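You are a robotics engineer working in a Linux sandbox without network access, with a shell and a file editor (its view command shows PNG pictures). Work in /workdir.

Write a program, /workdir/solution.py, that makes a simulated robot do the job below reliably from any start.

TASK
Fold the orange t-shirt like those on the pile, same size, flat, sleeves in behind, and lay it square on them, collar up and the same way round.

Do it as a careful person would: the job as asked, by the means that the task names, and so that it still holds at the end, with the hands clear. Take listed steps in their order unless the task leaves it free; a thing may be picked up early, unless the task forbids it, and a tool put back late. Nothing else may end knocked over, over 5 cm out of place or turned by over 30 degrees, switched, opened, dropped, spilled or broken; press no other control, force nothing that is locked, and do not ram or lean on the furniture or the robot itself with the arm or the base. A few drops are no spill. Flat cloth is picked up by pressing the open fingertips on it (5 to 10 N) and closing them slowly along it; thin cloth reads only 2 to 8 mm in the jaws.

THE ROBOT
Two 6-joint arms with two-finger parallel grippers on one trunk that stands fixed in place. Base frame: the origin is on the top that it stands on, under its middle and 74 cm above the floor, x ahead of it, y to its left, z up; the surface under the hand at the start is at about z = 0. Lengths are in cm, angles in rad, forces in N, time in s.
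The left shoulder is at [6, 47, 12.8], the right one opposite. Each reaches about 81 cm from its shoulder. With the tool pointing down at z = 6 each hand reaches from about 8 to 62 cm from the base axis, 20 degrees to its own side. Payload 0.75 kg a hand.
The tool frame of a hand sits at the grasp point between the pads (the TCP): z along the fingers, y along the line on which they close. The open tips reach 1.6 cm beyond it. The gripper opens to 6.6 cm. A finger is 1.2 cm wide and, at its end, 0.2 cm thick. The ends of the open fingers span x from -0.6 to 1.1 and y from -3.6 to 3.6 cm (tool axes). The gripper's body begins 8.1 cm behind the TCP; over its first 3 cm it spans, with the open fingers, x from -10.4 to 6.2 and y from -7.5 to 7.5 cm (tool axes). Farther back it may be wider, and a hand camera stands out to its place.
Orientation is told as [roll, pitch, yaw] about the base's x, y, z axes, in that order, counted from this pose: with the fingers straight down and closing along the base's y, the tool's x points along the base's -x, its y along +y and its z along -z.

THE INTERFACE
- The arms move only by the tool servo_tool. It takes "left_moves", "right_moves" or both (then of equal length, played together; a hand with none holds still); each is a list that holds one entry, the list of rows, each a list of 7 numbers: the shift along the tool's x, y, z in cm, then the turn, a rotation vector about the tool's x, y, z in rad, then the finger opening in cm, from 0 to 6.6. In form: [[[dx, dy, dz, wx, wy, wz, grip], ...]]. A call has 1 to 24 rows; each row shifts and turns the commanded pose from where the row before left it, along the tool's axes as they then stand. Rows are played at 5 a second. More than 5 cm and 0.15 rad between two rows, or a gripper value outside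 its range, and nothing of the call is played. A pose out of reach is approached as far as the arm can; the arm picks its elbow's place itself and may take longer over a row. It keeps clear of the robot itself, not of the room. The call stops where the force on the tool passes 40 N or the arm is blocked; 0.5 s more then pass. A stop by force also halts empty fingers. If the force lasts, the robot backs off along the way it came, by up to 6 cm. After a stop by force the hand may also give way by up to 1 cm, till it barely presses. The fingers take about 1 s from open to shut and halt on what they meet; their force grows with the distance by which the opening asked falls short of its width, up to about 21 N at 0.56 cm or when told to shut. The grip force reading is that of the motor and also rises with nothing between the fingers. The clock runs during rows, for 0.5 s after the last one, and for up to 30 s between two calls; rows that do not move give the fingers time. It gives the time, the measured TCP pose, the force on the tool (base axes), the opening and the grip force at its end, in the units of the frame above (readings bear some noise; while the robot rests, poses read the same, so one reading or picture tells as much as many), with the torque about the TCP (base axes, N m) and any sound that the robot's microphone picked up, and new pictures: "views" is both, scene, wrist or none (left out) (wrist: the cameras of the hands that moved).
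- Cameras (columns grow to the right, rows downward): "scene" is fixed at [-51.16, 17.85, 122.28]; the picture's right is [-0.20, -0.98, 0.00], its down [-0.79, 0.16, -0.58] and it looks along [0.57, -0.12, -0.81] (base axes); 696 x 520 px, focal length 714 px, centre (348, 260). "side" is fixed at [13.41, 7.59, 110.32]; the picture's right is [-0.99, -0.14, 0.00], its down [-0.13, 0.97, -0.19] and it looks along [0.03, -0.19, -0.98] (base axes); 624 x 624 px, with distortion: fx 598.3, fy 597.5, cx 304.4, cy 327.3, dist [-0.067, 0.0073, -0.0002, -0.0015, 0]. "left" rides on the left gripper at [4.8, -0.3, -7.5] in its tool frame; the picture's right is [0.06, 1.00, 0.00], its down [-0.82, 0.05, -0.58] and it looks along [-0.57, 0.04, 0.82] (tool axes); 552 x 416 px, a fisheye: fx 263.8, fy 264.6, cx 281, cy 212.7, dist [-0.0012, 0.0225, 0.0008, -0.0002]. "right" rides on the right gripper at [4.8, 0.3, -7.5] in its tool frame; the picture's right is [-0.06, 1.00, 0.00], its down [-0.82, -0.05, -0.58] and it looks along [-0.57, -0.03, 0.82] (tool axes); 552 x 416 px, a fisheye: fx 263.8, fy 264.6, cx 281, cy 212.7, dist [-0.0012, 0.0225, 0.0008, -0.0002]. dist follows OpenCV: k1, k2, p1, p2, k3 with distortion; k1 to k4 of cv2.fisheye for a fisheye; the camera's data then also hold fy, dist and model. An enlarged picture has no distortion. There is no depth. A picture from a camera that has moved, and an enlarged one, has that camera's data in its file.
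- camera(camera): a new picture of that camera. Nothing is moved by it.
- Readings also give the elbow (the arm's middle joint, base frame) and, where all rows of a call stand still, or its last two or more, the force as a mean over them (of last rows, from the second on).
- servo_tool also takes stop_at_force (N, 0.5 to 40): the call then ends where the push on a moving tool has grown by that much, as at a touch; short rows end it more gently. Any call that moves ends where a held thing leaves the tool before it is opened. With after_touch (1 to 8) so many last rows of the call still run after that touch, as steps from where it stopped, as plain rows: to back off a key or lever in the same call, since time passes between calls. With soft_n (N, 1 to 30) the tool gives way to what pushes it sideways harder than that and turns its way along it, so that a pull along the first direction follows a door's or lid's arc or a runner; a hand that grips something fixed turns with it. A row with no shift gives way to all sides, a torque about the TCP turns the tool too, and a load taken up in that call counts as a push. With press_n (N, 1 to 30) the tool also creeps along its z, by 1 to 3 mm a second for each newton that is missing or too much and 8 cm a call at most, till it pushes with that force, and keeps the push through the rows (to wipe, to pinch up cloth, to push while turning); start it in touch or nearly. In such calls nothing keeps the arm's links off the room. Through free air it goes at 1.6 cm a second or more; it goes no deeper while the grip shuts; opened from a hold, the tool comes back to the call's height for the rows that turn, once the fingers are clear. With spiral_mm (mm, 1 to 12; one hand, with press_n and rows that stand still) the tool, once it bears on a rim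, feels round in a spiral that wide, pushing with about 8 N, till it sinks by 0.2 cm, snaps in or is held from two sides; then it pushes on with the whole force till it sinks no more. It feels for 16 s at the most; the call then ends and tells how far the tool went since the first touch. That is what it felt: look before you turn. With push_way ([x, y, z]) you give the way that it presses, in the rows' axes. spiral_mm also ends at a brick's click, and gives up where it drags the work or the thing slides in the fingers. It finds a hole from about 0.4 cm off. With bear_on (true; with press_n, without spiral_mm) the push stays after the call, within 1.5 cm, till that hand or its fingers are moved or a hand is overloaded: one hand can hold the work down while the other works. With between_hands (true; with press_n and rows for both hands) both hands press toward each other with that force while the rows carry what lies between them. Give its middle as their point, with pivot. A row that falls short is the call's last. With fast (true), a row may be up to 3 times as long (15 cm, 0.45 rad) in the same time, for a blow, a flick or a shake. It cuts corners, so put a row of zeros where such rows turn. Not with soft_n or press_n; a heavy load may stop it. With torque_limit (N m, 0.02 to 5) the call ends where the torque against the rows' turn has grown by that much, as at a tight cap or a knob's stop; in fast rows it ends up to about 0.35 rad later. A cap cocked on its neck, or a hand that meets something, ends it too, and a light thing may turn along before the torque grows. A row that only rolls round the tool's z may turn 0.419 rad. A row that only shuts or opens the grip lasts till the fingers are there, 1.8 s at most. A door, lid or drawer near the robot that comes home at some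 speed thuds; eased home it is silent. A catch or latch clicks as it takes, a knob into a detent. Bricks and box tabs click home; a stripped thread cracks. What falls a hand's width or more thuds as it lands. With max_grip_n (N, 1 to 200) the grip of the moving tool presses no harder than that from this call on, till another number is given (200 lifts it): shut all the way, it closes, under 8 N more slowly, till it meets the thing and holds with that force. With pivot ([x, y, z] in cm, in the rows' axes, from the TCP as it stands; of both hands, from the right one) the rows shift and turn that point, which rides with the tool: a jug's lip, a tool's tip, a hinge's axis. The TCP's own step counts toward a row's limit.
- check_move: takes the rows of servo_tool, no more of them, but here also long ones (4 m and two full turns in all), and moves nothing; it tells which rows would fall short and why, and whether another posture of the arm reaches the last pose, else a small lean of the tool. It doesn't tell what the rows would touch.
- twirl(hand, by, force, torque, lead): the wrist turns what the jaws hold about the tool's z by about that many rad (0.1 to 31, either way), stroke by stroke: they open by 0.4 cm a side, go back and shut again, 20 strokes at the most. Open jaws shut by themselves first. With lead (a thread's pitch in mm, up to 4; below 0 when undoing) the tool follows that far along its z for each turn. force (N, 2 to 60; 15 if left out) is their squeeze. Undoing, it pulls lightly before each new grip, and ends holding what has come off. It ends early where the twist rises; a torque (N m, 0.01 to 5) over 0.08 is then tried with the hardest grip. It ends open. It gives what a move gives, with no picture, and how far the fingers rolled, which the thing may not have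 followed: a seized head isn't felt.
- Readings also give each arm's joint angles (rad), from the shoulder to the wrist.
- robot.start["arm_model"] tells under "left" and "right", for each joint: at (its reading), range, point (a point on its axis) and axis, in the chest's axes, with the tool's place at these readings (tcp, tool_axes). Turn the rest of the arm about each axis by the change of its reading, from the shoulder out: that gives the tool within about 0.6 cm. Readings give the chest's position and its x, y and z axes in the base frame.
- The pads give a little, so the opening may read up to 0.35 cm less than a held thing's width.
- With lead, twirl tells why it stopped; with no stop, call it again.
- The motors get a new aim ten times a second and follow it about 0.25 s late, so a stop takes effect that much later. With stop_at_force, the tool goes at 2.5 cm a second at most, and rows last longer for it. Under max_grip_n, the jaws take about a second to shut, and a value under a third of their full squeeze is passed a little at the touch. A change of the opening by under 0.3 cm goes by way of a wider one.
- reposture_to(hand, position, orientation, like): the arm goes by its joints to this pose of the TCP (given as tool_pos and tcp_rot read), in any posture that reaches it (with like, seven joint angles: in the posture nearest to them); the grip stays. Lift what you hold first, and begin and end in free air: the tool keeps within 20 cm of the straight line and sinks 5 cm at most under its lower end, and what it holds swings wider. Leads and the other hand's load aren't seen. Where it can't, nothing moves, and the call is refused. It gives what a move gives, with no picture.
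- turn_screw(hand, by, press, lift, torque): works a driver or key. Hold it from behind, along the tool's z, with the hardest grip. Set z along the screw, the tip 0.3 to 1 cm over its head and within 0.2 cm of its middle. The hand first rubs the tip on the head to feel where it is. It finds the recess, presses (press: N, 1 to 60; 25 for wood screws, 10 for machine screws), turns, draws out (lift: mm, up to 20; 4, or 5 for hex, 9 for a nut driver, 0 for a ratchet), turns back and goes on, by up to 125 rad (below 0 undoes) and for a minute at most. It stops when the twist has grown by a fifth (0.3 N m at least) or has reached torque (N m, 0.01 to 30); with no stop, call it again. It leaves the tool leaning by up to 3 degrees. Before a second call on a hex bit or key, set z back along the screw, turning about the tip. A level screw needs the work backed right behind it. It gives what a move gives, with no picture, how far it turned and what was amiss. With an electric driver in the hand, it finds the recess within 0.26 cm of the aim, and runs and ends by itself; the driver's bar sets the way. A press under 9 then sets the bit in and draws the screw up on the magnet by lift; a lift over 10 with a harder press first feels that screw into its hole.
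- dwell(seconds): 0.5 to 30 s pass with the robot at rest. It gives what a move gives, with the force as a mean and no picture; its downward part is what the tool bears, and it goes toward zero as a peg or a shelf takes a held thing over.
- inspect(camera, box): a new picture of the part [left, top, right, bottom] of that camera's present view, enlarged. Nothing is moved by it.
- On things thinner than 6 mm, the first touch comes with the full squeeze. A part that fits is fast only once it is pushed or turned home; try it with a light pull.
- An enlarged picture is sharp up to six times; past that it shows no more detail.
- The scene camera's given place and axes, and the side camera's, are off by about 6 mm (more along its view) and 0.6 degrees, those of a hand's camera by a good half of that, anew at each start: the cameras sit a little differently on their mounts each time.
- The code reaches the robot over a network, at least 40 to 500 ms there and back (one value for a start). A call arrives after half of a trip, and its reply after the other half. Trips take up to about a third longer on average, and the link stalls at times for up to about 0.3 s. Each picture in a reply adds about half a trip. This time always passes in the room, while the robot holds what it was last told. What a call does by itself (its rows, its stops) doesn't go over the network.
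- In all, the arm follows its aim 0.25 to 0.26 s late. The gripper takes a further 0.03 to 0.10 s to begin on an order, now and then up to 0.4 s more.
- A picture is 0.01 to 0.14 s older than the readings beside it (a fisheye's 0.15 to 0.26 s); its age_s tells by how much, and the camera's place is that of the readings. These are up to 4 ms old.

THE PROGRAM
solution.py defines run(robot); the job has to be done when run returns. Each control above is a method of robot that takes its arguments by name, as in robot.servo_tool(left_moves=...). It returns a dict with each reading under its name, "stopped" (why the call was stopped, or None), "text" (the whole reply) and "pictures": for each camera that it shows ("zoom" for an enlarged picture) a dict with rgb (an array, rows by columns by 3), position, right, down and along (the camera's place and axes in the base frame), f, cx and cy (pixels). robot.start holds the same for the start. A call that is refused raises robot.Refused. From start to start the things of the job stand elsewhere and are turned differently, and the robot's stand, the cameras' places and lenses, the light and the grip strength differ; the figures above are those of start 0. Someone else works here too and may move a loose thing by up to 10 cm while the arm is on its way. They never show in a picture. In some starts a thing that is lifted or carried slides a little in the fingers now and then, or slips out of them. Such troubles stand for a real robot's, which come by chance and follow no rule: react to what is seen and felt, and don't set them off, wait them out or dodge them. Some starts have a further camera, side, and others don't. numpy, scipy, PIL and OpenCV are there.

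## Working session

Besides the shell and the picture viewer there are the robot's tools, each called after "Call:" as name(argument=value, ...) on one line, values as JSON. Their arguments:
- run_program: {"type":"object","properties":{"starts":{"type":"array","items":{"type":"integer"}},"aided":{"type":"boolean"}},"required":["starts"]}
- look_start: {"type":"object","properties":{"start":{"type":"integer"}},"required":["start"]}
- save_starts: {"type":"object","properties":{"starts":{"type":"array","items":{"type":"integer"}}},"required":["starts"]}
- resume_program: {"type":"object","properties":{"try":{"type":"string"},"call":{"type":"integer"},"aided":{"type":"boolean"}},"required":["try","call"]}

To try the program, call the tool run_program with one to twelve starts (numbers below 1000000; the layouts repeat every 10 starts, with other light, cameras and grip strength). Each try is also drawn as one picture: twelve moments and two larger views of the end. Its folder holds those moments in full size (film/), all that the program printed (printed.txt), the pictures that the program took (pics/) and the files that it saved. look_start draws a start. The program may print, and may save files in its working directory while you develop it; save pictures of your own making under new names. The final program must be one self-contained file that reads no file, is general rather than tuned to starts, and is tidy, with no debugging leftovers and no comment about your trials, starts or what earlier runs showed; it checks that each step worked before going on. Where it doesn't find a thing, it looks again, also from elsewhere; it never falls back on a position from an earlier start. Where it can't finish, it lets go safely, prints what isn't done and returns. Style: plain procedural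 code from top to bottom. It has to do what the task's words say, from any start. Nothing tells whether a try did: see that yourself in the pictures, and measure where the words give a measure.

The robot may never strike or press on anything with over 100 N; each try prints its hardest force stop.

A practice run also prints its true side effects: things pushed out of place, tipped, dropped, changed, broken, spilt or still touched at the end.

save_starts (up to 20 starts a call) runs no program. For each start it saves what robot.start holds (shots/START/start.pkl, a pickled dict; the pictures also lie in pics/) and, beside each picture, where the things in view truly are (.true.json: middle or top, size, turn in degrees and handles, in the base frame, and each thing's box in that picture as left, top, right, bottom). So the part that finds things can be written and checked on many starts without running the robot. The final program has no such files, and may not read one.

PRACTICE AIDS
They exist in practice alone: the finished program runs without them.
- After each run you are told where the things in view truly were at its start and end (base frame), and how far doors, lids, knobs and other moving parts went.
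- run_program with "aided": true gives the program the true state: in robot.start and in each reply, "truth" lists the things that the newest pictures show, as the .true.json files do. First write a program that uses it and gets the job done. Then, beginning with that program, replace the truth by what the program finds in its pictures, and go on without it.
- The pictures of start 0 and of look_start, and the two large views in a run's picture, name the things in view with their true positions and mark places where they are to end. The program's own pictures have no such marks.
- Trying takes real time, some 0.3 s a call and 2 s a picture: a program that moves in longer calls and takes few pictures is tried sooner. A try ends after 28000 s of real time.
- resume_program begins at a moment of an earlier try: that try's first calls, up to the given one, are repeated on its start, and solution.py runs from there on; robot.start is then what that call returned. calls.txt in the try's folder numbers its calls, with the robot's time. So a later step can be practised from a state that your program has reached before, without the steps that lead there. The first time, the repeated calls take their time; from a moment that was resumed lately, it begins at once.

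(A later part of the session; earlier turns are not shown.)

View /workdir/v/a.png

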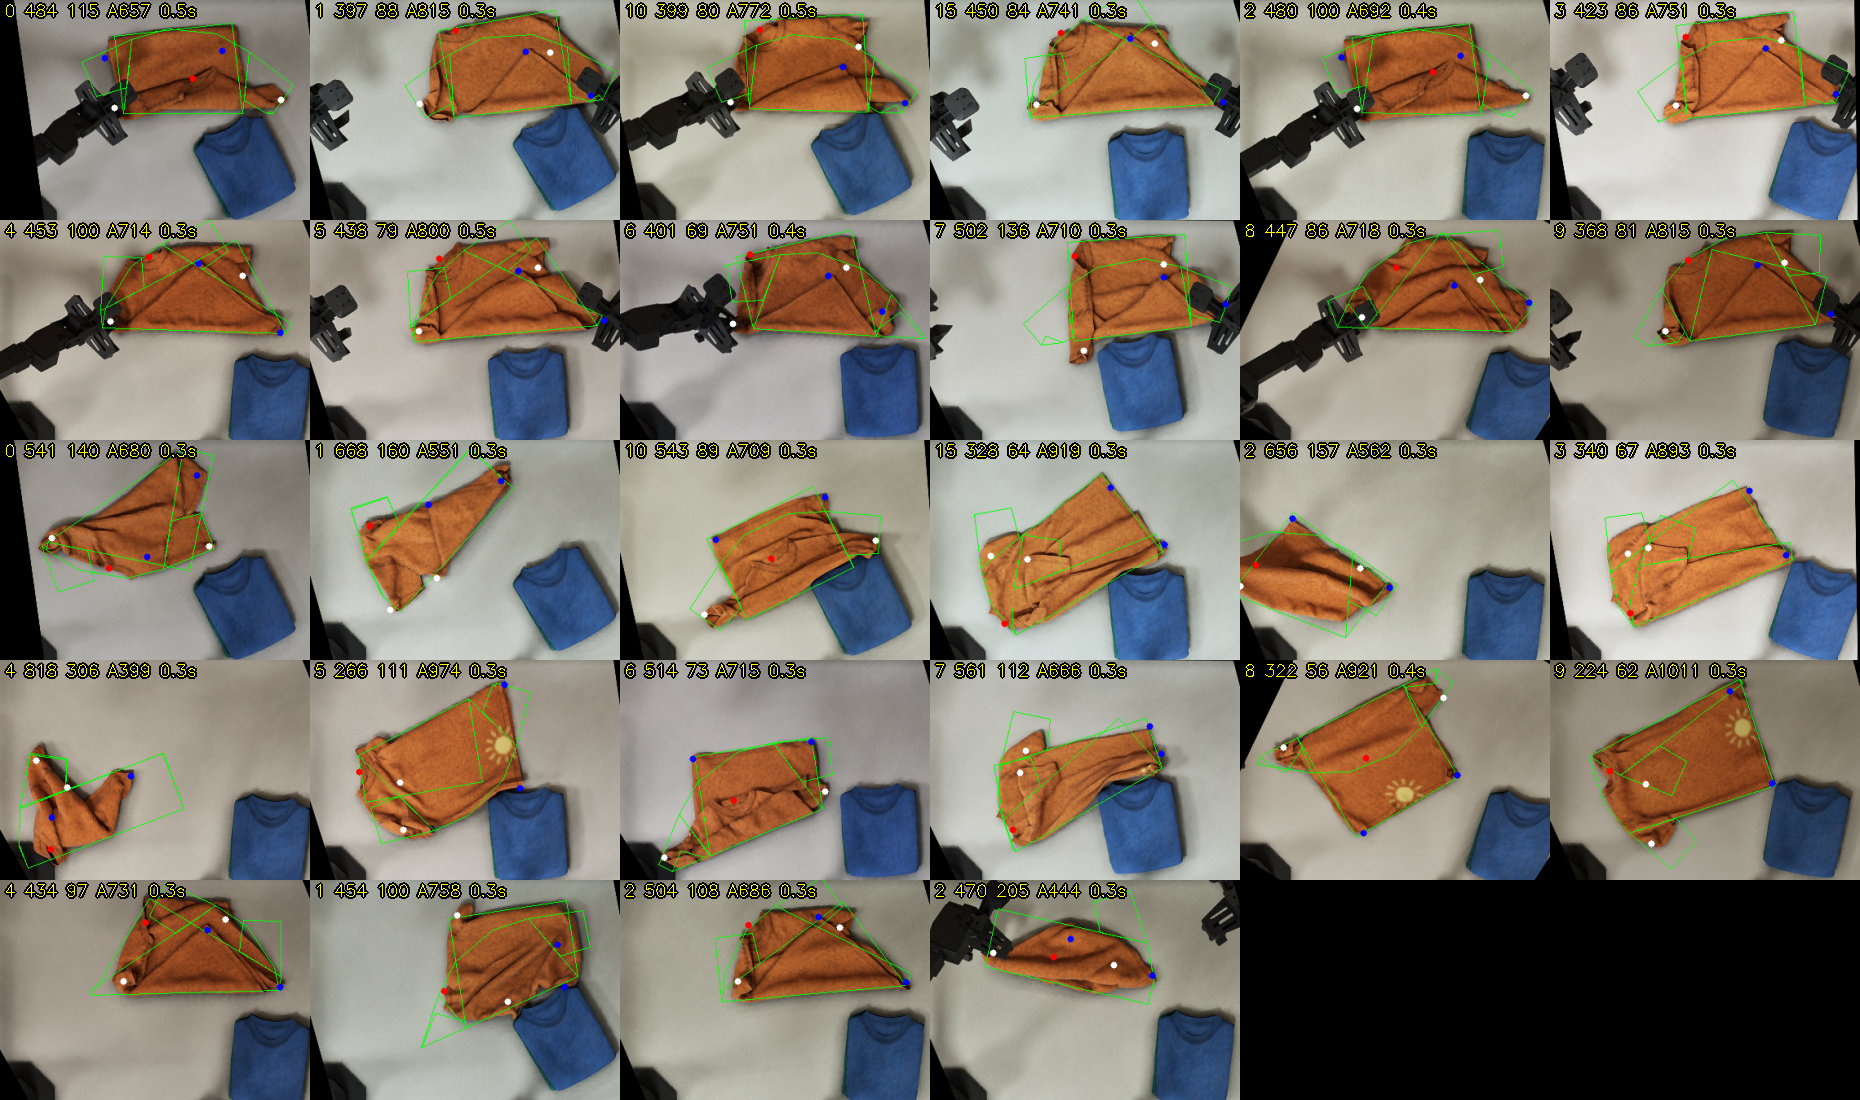

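```bash
cd /workdir && ls && ls runs | tail -20 && cat dev/base.py
```

```text
dev
fake.py
last.sh
mont.py
pics
runs
shots
solution.py
src
start0
t.py
tv.py
v
002_start3
003_start1
004_start1
005_start1
005_start2
005_start4
007_start0
007_start1
007_start10
007_start15
007_start2
007_start3
007_start4
007_start5
007_start6
007_start7
007_start8
007_start9
import time, pickle, re
import cv2
import numpy as np
from scipy.spatial.transform import Rotation as Rot

DOWN = np.diag([-1.0, 1.0, -1.0])
SHOULDER = {"left": np.array([6, 47, 12.8]), "right": np.array([6, -47, 12.8])}
S = {}

def project(cam, pts):
    d = np.asarray(pts, float) - np.asarray(cam["position"])
    x, y, z = (d @ np.asarray(cam[k]) for k in ("right", "down", "along"))
    k = cam.get("dist")
    if cam.get("model") == "fisheye":
        r = np.hypot(x, y) + 1e-9
        t = np.arctan2(r, z)
        s = t * (1 + k[0]*t**2 + k[1]*t**4 + k[2]*t**6 + k[3]*t**8) / r
        u, v = x*s, y*s
    else:
        z = np.maximum(z, 1e-3)
        u, v = x/z, y/z
        if k is not None:
            r2 = np.minimum(u*u+v*v, 2)
            s = 1+k[0]*r2+k[1]*r2**2+k[4]*r2**3
            u, v = u*s+2*k[2]*u*v+k[3]*(r2+2*u*u), v*s+k[2]*(r2+2*v*v)+2*k[3]*u*v
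    return np.stack([cam["cx"]+cam["f"]*u, cam["cy"]+cam.get("fy", cam["f"])*v], -1)

def topview(cam, z=0.5, box=(-10, 62, -45, 65), res=8):
    xs = box[1]-(np.arange(int((box[1]-box[0])*res))+.5)/res
    ys = box[3]-(np.arange(int((box[3]-box[2])*res))+.5)/res
    X, Y = np.meshgrid(xs, ys, indexing="ij")
    uv = project(cam, np.stack([X, Y, np.full_like(X, z)], -1)).astype(np.float32)
    return cv2.remap(cam["rgb"], uv[..., 0], uv[..., 1], cv2.INTER_LINEAR)

def rot_of(rpy):
    return Rot.from_euler("xyz", rpy).as_matrix() @ DOWN


OTHER={"left":"right","right":"left"}
LOG=[]
def bearing(h, p):
    return np.degrees(np.arctan2(p[1]-SHOULDER[h][1], p[0]-SHOULDER[h][0]))

def least_lean(h, p):
    r, z = np.hypot(*(np.array(p[:2])-SHOULDER[h][:2])), p[2]-SHOULDER[h][2]
    lean = np.radians(np.arange(-30, 120, 0.25))
    wr, wz = r-21.6*np.sin(lean), z+21.6*np.cos(lean)
    d = np.hypot(wr, wz)
    fore = np.arctan2(wr, wz)+np.arccos(np.clip((d*d+30.0**2-30.6**2)/(60*d), -1, 1))
    ok = (d < 58) & (np.pi-lean-fore < 2.1)
    return float(np.degrees(lean[np.argmax(ok)] if ok.any() else lean[np.argmin(d)]))

def pose(h, s):
    """s = tip x, y, z, yaw, lean, grip"""
    a = np.radians(bearing(h, s))
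    lean = np.radians(max(s[4], least_lean(h, s)))
    R = (Rot.from_rotvec(lean*np.array([np.sin(a), -np.cos(a), 0]))*Rot.from_euler("z", s[3], degrees=True)).as_matrix() @ DOWN
    return np.array(s[:3])-1.6*R[:, 2], R

def state_of(h, p, R, grip):
    tip = p+1.6*R[:, 2]
    b = bearing(h, tip); a = np.radians(b)
    lean = np.arctan2(R[:2, 2] @ [np.cos(a), np.sin(a)], -R[2, 2])
    U = Rot.from_rotvec(-lean*np.array([np.sin(a), -np.cos(a), 0])).as_matrix() @ R
    yaw = np.degrees(np.arctan2(-U[0, 1], U[1, 1]))
    return np.array([*tip, b+(yaw-b+180) % 360-180, np.degrees(lean), grip])

def sync(h):
    r=S["last"]
    S["cmd"][h]=(np.array(r[h+"_tool_pos"]), rot_of(r[h+"_tcp_rot"]))

def say(*a):
    with open("log.txt","a") as f: print(*a,file=f)

def begin(robot):
    S["robot"] = robot; S["last"] = robot.start; S["t0"] = time.time(); S["n"] = 0; S["cmd"]={}
    say("wall",time.strftime("%X"))
    for h in SHOULDER:
        sync(h); S["cmd"][h][0][2]+=0.5
        S[h] = state_of(h,*S["cmd"][h],robot.start[h+"_finger_gap"] if robot.start[h+"_grasp_force"] < 3 else 0.0)
        if S[h][4]<least_lean(h,S[h])+3: S[h][4]=0

def log(r, hands, tag=""):
    LOG.append((tag,dict(S["cmd"]),{k:v for k,v in r.items() if k!="pictures"})); pickle.dump(LOG,open("log.pkl","wb"))
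    extra=[l for l in r["text"].split("\n") if not l.startswith(("left_","right_","chest","clock","left joints","right joints","pictures"))]
    if extra: say("  TEXT",extra)
    for h in hands:
        e = Rot.from_matrix(rot_of(r[h+"_tcp_rot"]) @ S["cmd"][h][1].T).as_rotvec()
        say(f"[{time.time()-S['t0']:.0f}s {r['clock']}] {tag} {h[0]} {np.round(S[h],1).tolist()} err {np.round(np.array(r[h+'_tool_pos'])-S['cmd'][h][0],1).tolist()} {np.degrees(np.linalg.norm(e)):.0f} F {r[h+'_ft_force']} gap {r[h+'_finger_gap']}")

def at(p=None, z=None, yaw=None, lean=None, grip=None):
    p = [None]*3 if p is None else list(p)+[None]
    return [p[0], p[1], p[2] if z is None else z, yaw, lean, grip]

def plan(paths, step, turn, minrows):
    """states per row"""
    track = {h: [] for h in paths}
    now = {h: S[h] for h in paths}
    for i in range(max(len(p) for p in paths.values())):
        goal = {h: np.array([a if b is None else b for a, b in zip(now[h], p[min(i, len(p)-1)])], float) for h, p in paths.items()}
        for n in range(max(minrows, int(max(np.linalg.norm((goal[h]-now[h])[:3]) for h in paths)/step)), 200):
            part = {h: np.linspace(now[h], goal[h], n+1) for h in paths}
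            a = np.vstack([rows_of(pose(h, now[h]), h, part[h][1:]) for h in paths])
            if np.linalg.norm(a[:, :3], axis=1).max() <= step and np.linalg.norm(a[:, 3:6], axis=1).max() <= turn: break
        for h in paths: track[h] += list(part[h][1:])
        now = goal
    return track

def rows_of(start, h, states):
    rows = []
    p, R = start
    for s in states:
        p1, R1 = pose(h, s)
        rows.append([*(R.T @ (p1-p)), *Rot.from_matrix(R.T @ R1).as_rotvec(), np.clip(s[5], 0, 6.6)])
        p, R = p1, R1
    return np.array(rows)

def move(left=None, right=None, step=4.5, hold=0, minrows=1, tag="", **kw):
    paths = {h: p for h, p in (("left", left), ("right", right)) if p is not None}
    paths = {h: (p if isinstance(p[0], list) else [p]) for h, p in paths.items()}
    k = 3 if kw.get("fast") else 1
    track = plan(paths, step, 0.135*k, minrows)
    for h in paths: track[h] += [track[h][-1]]*hold
    stops = 0
    while len(track[h]):
        first = np.vstack([rows_of(S["cmd"][h], h, track[h][:1]) for h in paths])
        if np.linalg.norm(first[:, :3], axis=1).max() > 4.95*k or np.linalg.norm(first[:, 3:6], axis=1).max() > .149*k:
            lead = plan({h: [list(track[h][0])] for h in paths}, 2.5, 0.06, 2)
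            track = {h: lead[h]+track[h][1:] for h in paths}
        r = S["robot"].servo_tool(**{h+"_moves": [rows_of(S["cmd"][h], h, track[h][:24]).tolist()] for h in paths}, **kw)
        S["last"] = r
        done = min(24, len(track[h]))
        if r["stopped"]:
            done = int(re.search(r"row (\d+)", r["stopped"]).group(1)) if "row" in r["stopped"] else done
            stops += 1
        for h in paths:
            S[h] = track[h][done-1].copy(); S["cmd"][h] = pose(h, S[h]); track[h] = track[h][done:]
        if r["stopped"]:
            log(r, paths, tag)
            for h in paths:
                sync(h); S[h][:3] = state_of(h, *S["cmd"][h], 0)[:3]
            if stops > 2: break
    log(r, paths, tag)
    return r

def snap(name, cams=("scene", "side")):
    out = {"pictures": {}, "last": {k: v for k, v in S["last"].items() if k != "pictures"}}
    for c in cams:
        if c=="zoom":
            uv=project(S["robot"].start["pictures"]["side"],[[x,y,0] for x in (12,60) for y in (-25,45)])
            r=S["robot"].inspect(camera="side",box=[int(x) for x in np.clip([*uv.min(0),*uv.max(0)],0,623)])
        else: r = S["robot"].camera(camera=c)
        out["pictures"].update(r["pictures"])
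        for t in (r.get("truth") or []):
            if t["name"].startswith("orange"): out["truth"] = t
    t=out.get("truth",{})
    say(f"[{time.time()-S['t0']:.0f}s] snap", name, t.get("own_corners"), t.get("neck"), t.get("lies_open"), t.get("top_z"))
    pickle.dump(out, open(f"s{S['n']:02d}_{name}.pkl", "wb")); S["n"] += 1
    return out

def pinch(gap=4.0,z=0,above=7,**spots):
    """spots: hand=(x,y,yaw)"""
    move(**{h:[at(p[:2],z+above,p[2],0,gap),at(z=z+1.5),at(z=z-0.2)] for h,p in spots.items()},tag="down")
    r=S["last"]
    move(**{h:[at(z=S[h][2]-np.clip((9-r[h+"_ft_force"][2])/10,0,1))]+[at(grip=g) for g in np.linspace(gap,0,6)[1:]] for h in spots},hold=2,tag="pinch")

def release(*hands,up=8,gap=3):
    move(**{h:[at(grip=gap),at(),at(z=S[h][2]+2),at(z=S[h][2]+up)] for h in hands},tag="release")

def park():
    move(left=at([28,47,25],None,0,0),right=at([28,-42,25],None,0,0),tag="park")

BOX=(-8,62,-40,56);RES=5
def to_xy(px): 
    px=np.asarray(px,float); return np.stack([BOX[1]-(px[...,1]+.5)/RES,BOX[3]-(px[...,0]+.5)/RES],-1)
def orange(im):
    r,g,b=cv2.GaussianBlur(im,(3,3),0).astype(float).transpose(2,0,1)
    return (r>1.38*g+4)&(r>1.8*b+4)
def outline(cam):
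    m=orange(topview(cam,0.7,BOX,RES)).astype(np.uint8)
    m=cv2.morphologyEx(m,cv2.MORPH_CLOSE,np.ones((3,3),np.uint8))
    c=max(cv2.findContours(m,cv2.RETR_EXTERNAL,cv2.CHAIN_APPROX_NONE)[0],key=cv2.contourArea)
    m=np.zeros_like(m);cv2.drawContours(m,[c],0,1,-1)
    return to_xy(c[:,0]),to_xy(np.argwhere(m)[:,::-1])
def unit(v): return np.asarray(v,float)/np.linalg.norm(v)
def inward(pts,p,r=4):
    return unit(pts[np.linalg.norm(pts-p,axis=1)<r].mean(0)-p)
def yaw_near(h,p,d):
    b=bearing(h,p); return b+(np.degrees(np.arctan2(d[1],d[0]))-b+90)%180-90
def start_no():
    import os; return int(os.getcwd().split("start")[-1])
```

```bash
cd /workdir && cat dev/e4.py && cat src/a_head.py src/c_vision.py src/d_model.py && cat tv.py mont.py last.sh fake.py
```

```text
def calpics(name):
    out={"last":{k:v for k,v in S["last"].items() if k!="pictures"}}
    for h in SHOULDER:
        for c in ("side","scene"):
            cam=S["robot"].start["pictures"][c];H,W=cam["rgb"].shape[:2]
            p=np.array(S["last"][h+"_tool_pos"]);u,v=project(cam,p);w=10*cam["f"]/np.linalg.norm(p-cam["position"])
            if w<u<W-w and w<v<H-w: out[h,c]=S["robot"].inspect(camera=c,box=[int(u-w),int(v-w),int(u+w),int(v+w)])["pictures"]["zoom"]
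        out[h]=S["robot"].camera(camera=h)["pictures"][h]
    pickle.dump(out,open(name+".pkl","wb"))

def run(robot):
    begin(robot); n=start_no()
    for i,(a,b) in enumerate((([48,12,2],[48,-12,2]),([32,28,2],[20,-22,7]))):
        move(left=[at(a,15,bearing("left",a),25,4),at(a)],right=[at(b,15,bearing("right",b),25,4),at(b)],tag="cal"); calpics(f"cal{i}")
    c,pts=outline(robot.start["pictures"]["side"])
    p=c[np.argmax(np.linalg.norm(c-pts.mean(0),axis=1)+.1*c[:,0])];d=inward(pts,p);p=p+2*d;say("tip",p,d)
    move(left=at(z=14),right=[at(z=15),at([35,-30,15])])
    pinch(left=(*p,yaw_near("left",p,d)),gap=5,above=12)
    move(left=[at([24,15,22]),at([42,-2,50],None,-50),at([46,-6,46]),at([46,-3,38]),at([46,10,16]),at([46,32,3],None,-30,30)],step=4)
    c,pts=outline(snap("laid",("side",))["pictures"]["side"])
    p=c[np.argmax(np.linalg.norm(c-S["left"][:2],axis=1))];d=inward(pts,p);p=p+2*d
    D=np.linalg.norm(S["left"][:2]-p); say("diag",D,p)
    pinch(right=(*p,yaw_near("right",p,d)))
    d=20.5
    move(left=[at([46,30,16]),at([50,d,36],None,-60)],right=[at([46,30-D+2,16]),at([50,-d,36],None,60)],tag="spread")
    move(left=[at([54,d,28]),at([52,d,20]),at([44,d,7]),at([36,d,2],lean=30)],right=[at([54,-d,28]),at([52,-d,20]),at([44,-d,7]),at([38,-d,2],lean=30)],step=4)
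    A=n%2==0; fwd=n%4<2
    h="right" if A else "left"; sg=-1 if A else 1
    move(**{h:[at(grip=4),at(),at([36,sg*(d+3),5]),at([32,sg*36,18])]})
    c,pts=outline(snap("diag",("zoom",))["pictures"]["zoom"])
    cuff=c[np.argmax(c@[1,-.7])];neck=c[np.argmax(c@[1,.5])]
    if A:
        dd=inward(pts,cuff);p=cuff+2*dd
        pinch(right=(*p,np.clip(yaw_near("right",p,dd),20,85)))
        move(left=[at([40,20,15]),at([40,20,42],None,-80,0)],right=[at([48,-12,15]),at([40,-20,42],None,80,0)],tag="spread")
        for d in (22,23.5,25): move(left=at([40,d]),right=at([40,-d]),tag="stretch")
        d=23
    else:
        p=neck+5*unit(cuff-neck);p=c[np.argmin(np.linalg.norm(c-p,axis=1))];p=p+1.2*inward(pts,p)
        pinch(left=(*p,-60))
        move(left=[at([48,12,15]),at([40,14,44],None,-80,0)],right=[at([40,-16,15]),at([40,-14,44],None,80,0)],tag="spread")
        for d in (15.5,17,18.5): move(left=at([40,d]),right=at([40,-d]),tag="stretch")
        d=16.5
    say("regrasp",p)
    snap("spread",("scene",))
    e=unit([1,.45]);f=np.array([-e[1],e[0]]);o=np.array([38,14])
    way=[(-8,38),(-12,30),(-6,20),(4,7),(11,2)]
    if not fwd: way=[(4,38),(9,30),(5,20),(-5,7),(-13,3)]
    move(left=[at(o+e*a+f*d,z,-50) for a,z in way],right=[at(o+e*a-f*d,z+(0 if fwd else 3),90) for a,z in way],step=4)
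    release("left","right"); park()
    snap("flat",("zoom",))
"""Spread the orange t-shirt, fold it like those on the pile and lay it on them.

Lengths are in cm and angles in degrees. A hand's state is the vector
[fingertip x, y, z, yaw, lean away from its shoulder, finger opening].
"""
import re

import cv2
import numpy as np
from scipy import ndimage, optimize
from scipy.spatial.transform import Rotation

HANDS = ("left", "right")
SHOULDER = {"left": np.array([6.0, 47.0, 12.8]), "right": np.array([6.0, -47.0, 12.8])}
FINGERS_DOWN = np.diag([-1.0, 1.0, -1.0])
TIP = 1.6
HAND_LENGTH, FOREARM, UPPER_ARM = 21.6, 30.0, 30.6
HAND_HULL = np.array([[x, side * y, -9.7] for x, y in ((-12, 3), (-3, 7.5), (3, 7.5), (6.2, 1)) for side in (1, -1)])
WALL_X = 61.5

# The table is mapped from above: rows run toward -x, columns toward -y.
MAP_X, MAP_Y, MAP_SHAPE, PX = 62.0, 62.0, (350, 520), 5

state = {}


class Setback(Exception):
    """A step did not work; the shirt has to be looked at again."""


# ---------------------------------------------------------------- geometry

def unit(v):
    return np.asarray(v, float) / (np.linalg.norm(v) + 1e-9)


def way(angle):
    return np.array([np.cos(np.radians(angle)), np.sin(np.radians(angle))])


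def angle_of(v):
    return float(np.degrees(np.arctan2(v[1], v[0])))


def wrap(angle, period=360):
    return (angle + period / 2) % period - period / 2


def placed(points, frame):
    """Points of a frame (x, y, angle), in table coordinates."""
    return np.asarray(points, float) @ np.array([way(frame[2]), way(frame[2] + 90)]) + frame[:2]


def within(points, frame):
    """Table points in the coordinates of a frame (x, y, angle)."""
    return (np.asarray(points, float) - frame[:2]) @ np.array([way(frame[2]), way(frame[2] + 90)]).T


def distance(a, b):
    return np.linalg.norm(np.asarray(a, float)[..., :2] - np.asarray(b, float)[..., :2], axis=-1)


def to_map(points):
    points = np.asarray(points, float)
    return np.stack([MAP_Y - points[..., 1], MAP_X - points[..., 0]], -1) * PX - 0.5


def from_map(pixels):
    pixels = (np.asarray(pixels, float) + 0.5) / PX
    return np.stack([MAP_X - pixels[..., 1], MAP_Y - pixels[..., 0]], -1)


GRID = from_map(np.stack(np.meshgrid(np.arange(MAP_SHAPE[1]), np.arange(MAP_SHAPE[0])), -1))


# ---------------------------------------------------------------- pictures

def project(camera, points):
    """Pixels at which a camera shows points of the base frame."""
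    rays = np.asarray(points, float) - np.asarray(camera["position"])
    x, y, z = (rays @ np.asarray(camera[axis]) for axis in ("right", "down", "along"))
    k = camera.get("dist")
    if camera.get("model") == "fisheye":
        r = np.hypot(x, y) + 1e-9
        t = np.arctan2(r, z)
        scale = t * np.polyval([k[3], k[2], k[1], k[0], 1], t * t) / r
        u, v = x * scale, y * scale
    else:
        u, v = x / np.maximum(z, 1e-3), y / np.maximum(z, 1e-3)
        if k is not None:
            r2 = np.minimum(u * u + v * v, 2)
            scale = np.polyval([k[4], k[1], k[0], 1], r2)
            u, v = (u * scale + 2 * k[2] * u * v + k[3] * (r2 + 2 * u * u),
                    v * scale + 2 * k[3] * u * v + k[2] * (r2 + 2 * v * v))
    return np.stack([camera["cx"] + camera["f"] * u, camera["cy"] + camera.get("fy", camera["f"]) * v], -1)


def top_view(camera, height=0.7):
    """A picture redrawn on the table map, true for things at the given height."""
    pixels = project(camera, np.dstack([GRID, np.broadcast_to(height, MAP_SHAPE)])).astype(np.float32)
    return cv2.remap(np.ascontiguousarray(camera["rgb"]), pixels[..., 0], pixels[..., 1], cv2.INTER_LINEAR)


def channels(view):
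    return cv2.GaussianBlur(view, (3, 3), 0).astype(np.float32).transpose(2, 0, 1)


def orange(view):
    r, g, b = channels(view)
    return (r > 1.38 * g + 4) & (r > 1.8 * b + 4)


def disc(radius):
    size = 2 * int(round(radius * PX)) + 1
    return cv2.getStructuringElement(cv2.MORPH_ELLIPSE, (size, size))


def largest_blob(mask):
    mask = cv2.morphologyEx(mask.astype(np.uint8), cv2.MORPH_CLOSE, disc(0.4))
    contours = cv2.findContours(mask, cv2.RETR_EXTERNAL, cv2.CHAIN_APPROX_NONE)[0]
    blob = np.zeros(mask.shape, np.uint8)
    if contours:
        cv2.drawContours(blob, [max(contours, key=cv2.contourArea)], 0, 1, -1)
    return blob > 0


def outline(mask):
    contours = cv2.findContours(mask.astype(np.uint8), cv2.RETR_EXTERNAL, cv2.CHAIN_APPROX_NONE)[0]
    return from_map(max(contours, key=cv2.contourArea)[:, 0])


def area(mask):
    return mask.sum() / PX ** 2


def inward(mask, point, radius=4.0):
    """The direction from a point on the outline into the cloth."""
    return unit(GRID[mask & (distance(GRID, point) < radius)].mean(0) - point)


# ---------------------------------------------------------------- the shirt's shape

# The pattern: x toward the collar, y to one side; the other side is its mirror image.
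NECK, SEAM, CUFF, UNDER_CUFF, ARMPIT, HEM = np.array(
    [[20.5, 6.0], [17.0, 14.5], [10.0, 26.0], [2.0, 21.5], [5.0, 14.5], [-20.5, 14.5]])
MIRROR = np.array([1.0, -1.0])
BODY = np.array([NECK, SEAM, HEM, HEM * MIRROR, SEAM * MIRROR, NECK * MIRROR])
SLEEVE = np.array([SEAM, CUFF, UNDER_CUFF, ARMPIT])
NO_CREASE = (0.0, 40.0)


def beyond(points, crease):
    """How far pattern points lie past a crease (direction, distance from the middle)."""
    return np.asarray(points) @ way(crease[0]) - crease[1]


def creased(points, crease):
    return points - 2 * np.maximum(beyond(points, crease), 0)[..., None] * way(crease[0])


def pieces(polygon, crease):
    """A convex part of the pattern cut at a crease: the piece that stays and the one turned over."""
    past = beyond(polygon, crease)
    parts = ([], [])
    for a, b, pa, pb in zip(polygon, np.roll(polygon, -1, 0), past, np.roll(past, -1)):
        parts[int(pa > 0)].append(a)
        if (pa > 0) != (pb > 0):
            for part in parts:
                part.append(a + (b - a) * pa / (pa - pb))
    return [creased(np.array(part), crease) if part else None for part in parts]


def draw_pattern(crease, to_pixels, shape):
    """How surely cloth is expected at each pixel: a sleeve may be tucked away, the body may not."""
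    image = np.zeros(shape, np.float32)
    for polygon, weight in ((SLEEVE, 0.3), (SLEEVE * MIRROR, 0.3), (BODY, 1.0)):
        for piece in pieces(polygon, crease):
            if piece is not None:
                cv2.fillConvexPoly(image, np.round(to_pixels(piece) * 16).astype(np.int32), weight, shift=4)
    return image


def fit_pattern(mask):
    """The frame and the one crease of the pattern that explain an outline best, and the area unexplained."""
    creases = [NO_CREASE] + [(a, d) for a in range(0, 360, 15) for d in np.arange(0, 20, 2.0)]
    drawings, middles = [], []
    for crease in creases:
        moments = cv2.moments(draw_pattern(crease, lambda p: p + 32, (64, 64)))
        middle = np.array([moments["m10"], moments["m01"]]) / moments["m00"] - 32
        middles.append(middle)
        drawings.append(draw_pattern(crease, lambda p: 0.97 * (p - middle) + 32, (64, 64)).ravel())
    drawings = np.array(drawings)
    seen = mask.astype(np.float32)
    cells = np.stack(np.meshgrid(np.arange(64), np.arange(64)), -1) - 32
    x, y = GRID[mask].mean(0)
    frames = [np.array([x + dx, y + dy, a]) for a in range(0, 360, 6)
              for dx, dy in ((0, 0), (1.2, 0), (-1.2, 0), (0, 1.2), (0, -1.2))]
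    samples = np.array([cv2.remap(seen, to_map(placed(cells, f)).astype(np.float32), None, cv2.INTER_LINEAR).ravel()
                        for f in frames])
    misfits = drawings.sum(1)[:, None] - (drawings + (drawings > 0)) @ samples.T

    coarse = cv2.resize(seen, None, fx=0.5, fy=0.5, interpolation=cv2.INTER_AREA)

    def misfit(v):
        crease = v[3:] if len(v) > 3 else NO_CREASE
        image = draw_pattern(crease, lambda p: (to_map(placed(0.99 * p, v[:3])) - 0.5) / 2, coarse.shape)
        return float((image * (1 - coarse) + coarse * (image == 0)).sum()) * 4 / PX ** 2

    fits, tried = [], []
    for i in [0] + list(np.argsort(misfits.min(1))):
        frame = frames[misfits[i].argmin()]
        frame = np.array([*placed(-middles[i], frame), frame[2]])
        ends = placed(creased(np.array([[NECK[0], 0], [HEM[0], 0]]), creases[i]), frame)
        if any(distance(ends, other).max() < 6 for other in tried[1:]):
            continue
        tried.append(ends)
        guess = np.array([*frame, *creases[i]]) if fits else frame
        simplex = np.vstack([guess, guess + np.diag([1.5, 1.5, 5, 8, 2])[:len(guess), :len(guess)]])
        best = optimize.minimize(misfit, guess, method="Nelder-Mead",
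                                 options={"initial_simplex": simplex, "maxfev": 130, "xatol": 0.1, "fatol": 0.3})
        fits.append({"frame": best.x[:3], "crease": best.x[3:] if fits else NO_CREASE, "misfit": best.fun})
        if len(fits) == 6:
            break
    return fits[0], min(fits[1:], key=lambda fit: fit["misfit"])


import sys,glob; sys.path.insert(0,'dev')
from base import *
from mont import mont
def show(f,box=(10,64,-30,45),res=8,cam=None):
    d=pickle.load(open(f,'rb'));P=d['pictures']
    c=P[cam] if cam in P else P.get('zoom') or P.get('side') or list(P.values())[0]
    im=topview(c,1.0,box,res)[...,::-1].copy()
    t=d.get('truth')
    px=lambda p:(int((box[3]-p[1])*res),int((box[1]-p[0])*res))
    for x in range(-10,70,10):
        for y in range(-60,90,10): cv2.drawMarker(im,px((x,y)),(0,0,0) if y else (0,0,255),0,5)
    if t:
        for p,n in zip(t['own_corners']+[t['neck']],['h0','h1','s2','s3','n']):
            cv2.circle(im,px(p),3,(255,0,255),-1);cv2.putText(im,n,px(p),0,.5,(255,255,255),1)
    return im
if __name__=='__main__':
    cols=int(sys.argv[1]);res=float(sys.argv[2]);fs=sys.argv[3:]
    cv2.imwrite('v/a.png',mont([show(f,res=res) for f in fs],cols,None,[f[5:-4] for f in fs]))
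import sys,cv2,numpy as np
def mont(ims,cols,w=None,labels=None):
    out=[]
    H=max(i.shape[0] for i in ims);W=max(i.shape[1] for i in ims)
    for k,i in enumerate(ims):
        c=np.zeros((H,W,3),np.uint8);c[:i.shape[0],:i.shape[1]]=i
        if w: c=cv2.resize(c,(w,int(H*w/W)),interpolation=cv2.INTER_AREA)
        if labels: cv2.putText(c,str(labels[k]),(4,16),0,0.55,(0,0,0),3);cv2.putText(c,str(labels[k]),(4,16),0,0.55,(0,255,255),1)
        out.append(c)
    while len(out)%cols: out.append(np.zeros_like(out[0]))
    return np.vstack([np.hstack(out[i:i+cols]) for i in range(0,len(out),cols)])
if __name__=='__main__':
    o,cols,w=sys.argv[1],int(sys.argv[2]),int(sys.argv[3]);fs=sys.argv[4:]
    cv2.imwrite(o,mont([cv2.imread(f) for f in fs],cols,w,[f[-28:] for f in fs]))
#!/bin/bash
# montage of the program's own pictures of a run
d=${1:-$(ls -d runs/* | tail -1)}
python mont.py v/a.png ${2:-4} ${3:-480} $(ls $d/pics/*.png | grep -v /000_ | grep -E "${4:-.}")
import pickle,os,sys,numpy as np
src=open('/workdir/solution.py').read()
n=sys.argv[1] if len(sys.argv)>1 else '2'
os.makedirs('/tmp/f/x_start'+n,exist_ok=True);os.chdir('/tmp/f/x_start'+n);os.system('rm -f *')
st=pickle.load(open(f'/workdir/shots/{n}/start.pkl','rb'))
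class R:
    start=st; Refused=ValueError; rows=0; calls=0
    def servo_tool(s,**k):
        for h in('left','right'):
            if h+'_moves' in k:
                a=np.array(k[h+'_moves'][0]);m=3 if k.get('fast') else 1
                assert 1<=len(a)<=24 and np.linalg.norm(a[:,:3],axis=1).max()<=5*m and np.linalg.norm(a[:,3:6],axis=1).max()<=.15*m
        s.rows+=len(a);s.calls+=1
        return st
    def camera(s,camera): return dict(st,pictures={camera:st['pictures'][camera]})
    def inspect(s,camera,box): return dict(st,pictures={'zoom':st['pictures'][camera]})
g={};exec(src,g);r=R();g['run'](r);print('ok',r.rows*.2+r.calls*.8,'s')
```

```bash
cd /workdir && ls runs/007_start2 && python tv.py 4 5 runs/007_start{0,2,4,6}/s01_diag.pkl runs/007_start{0,2,4,6}/s03_flat.pkl runs/007_start{1,3,7,9}/s03_flat.pkl
```

```text
cal0.pkl
cal1.pkl
calls.txt
film
film.png
log.pkl
log.txt
pics
printed.txt
s00_laid.pkl
s01_diag.pkl
s02_spread.pkl
s03_flat.pkl
solution.py
```

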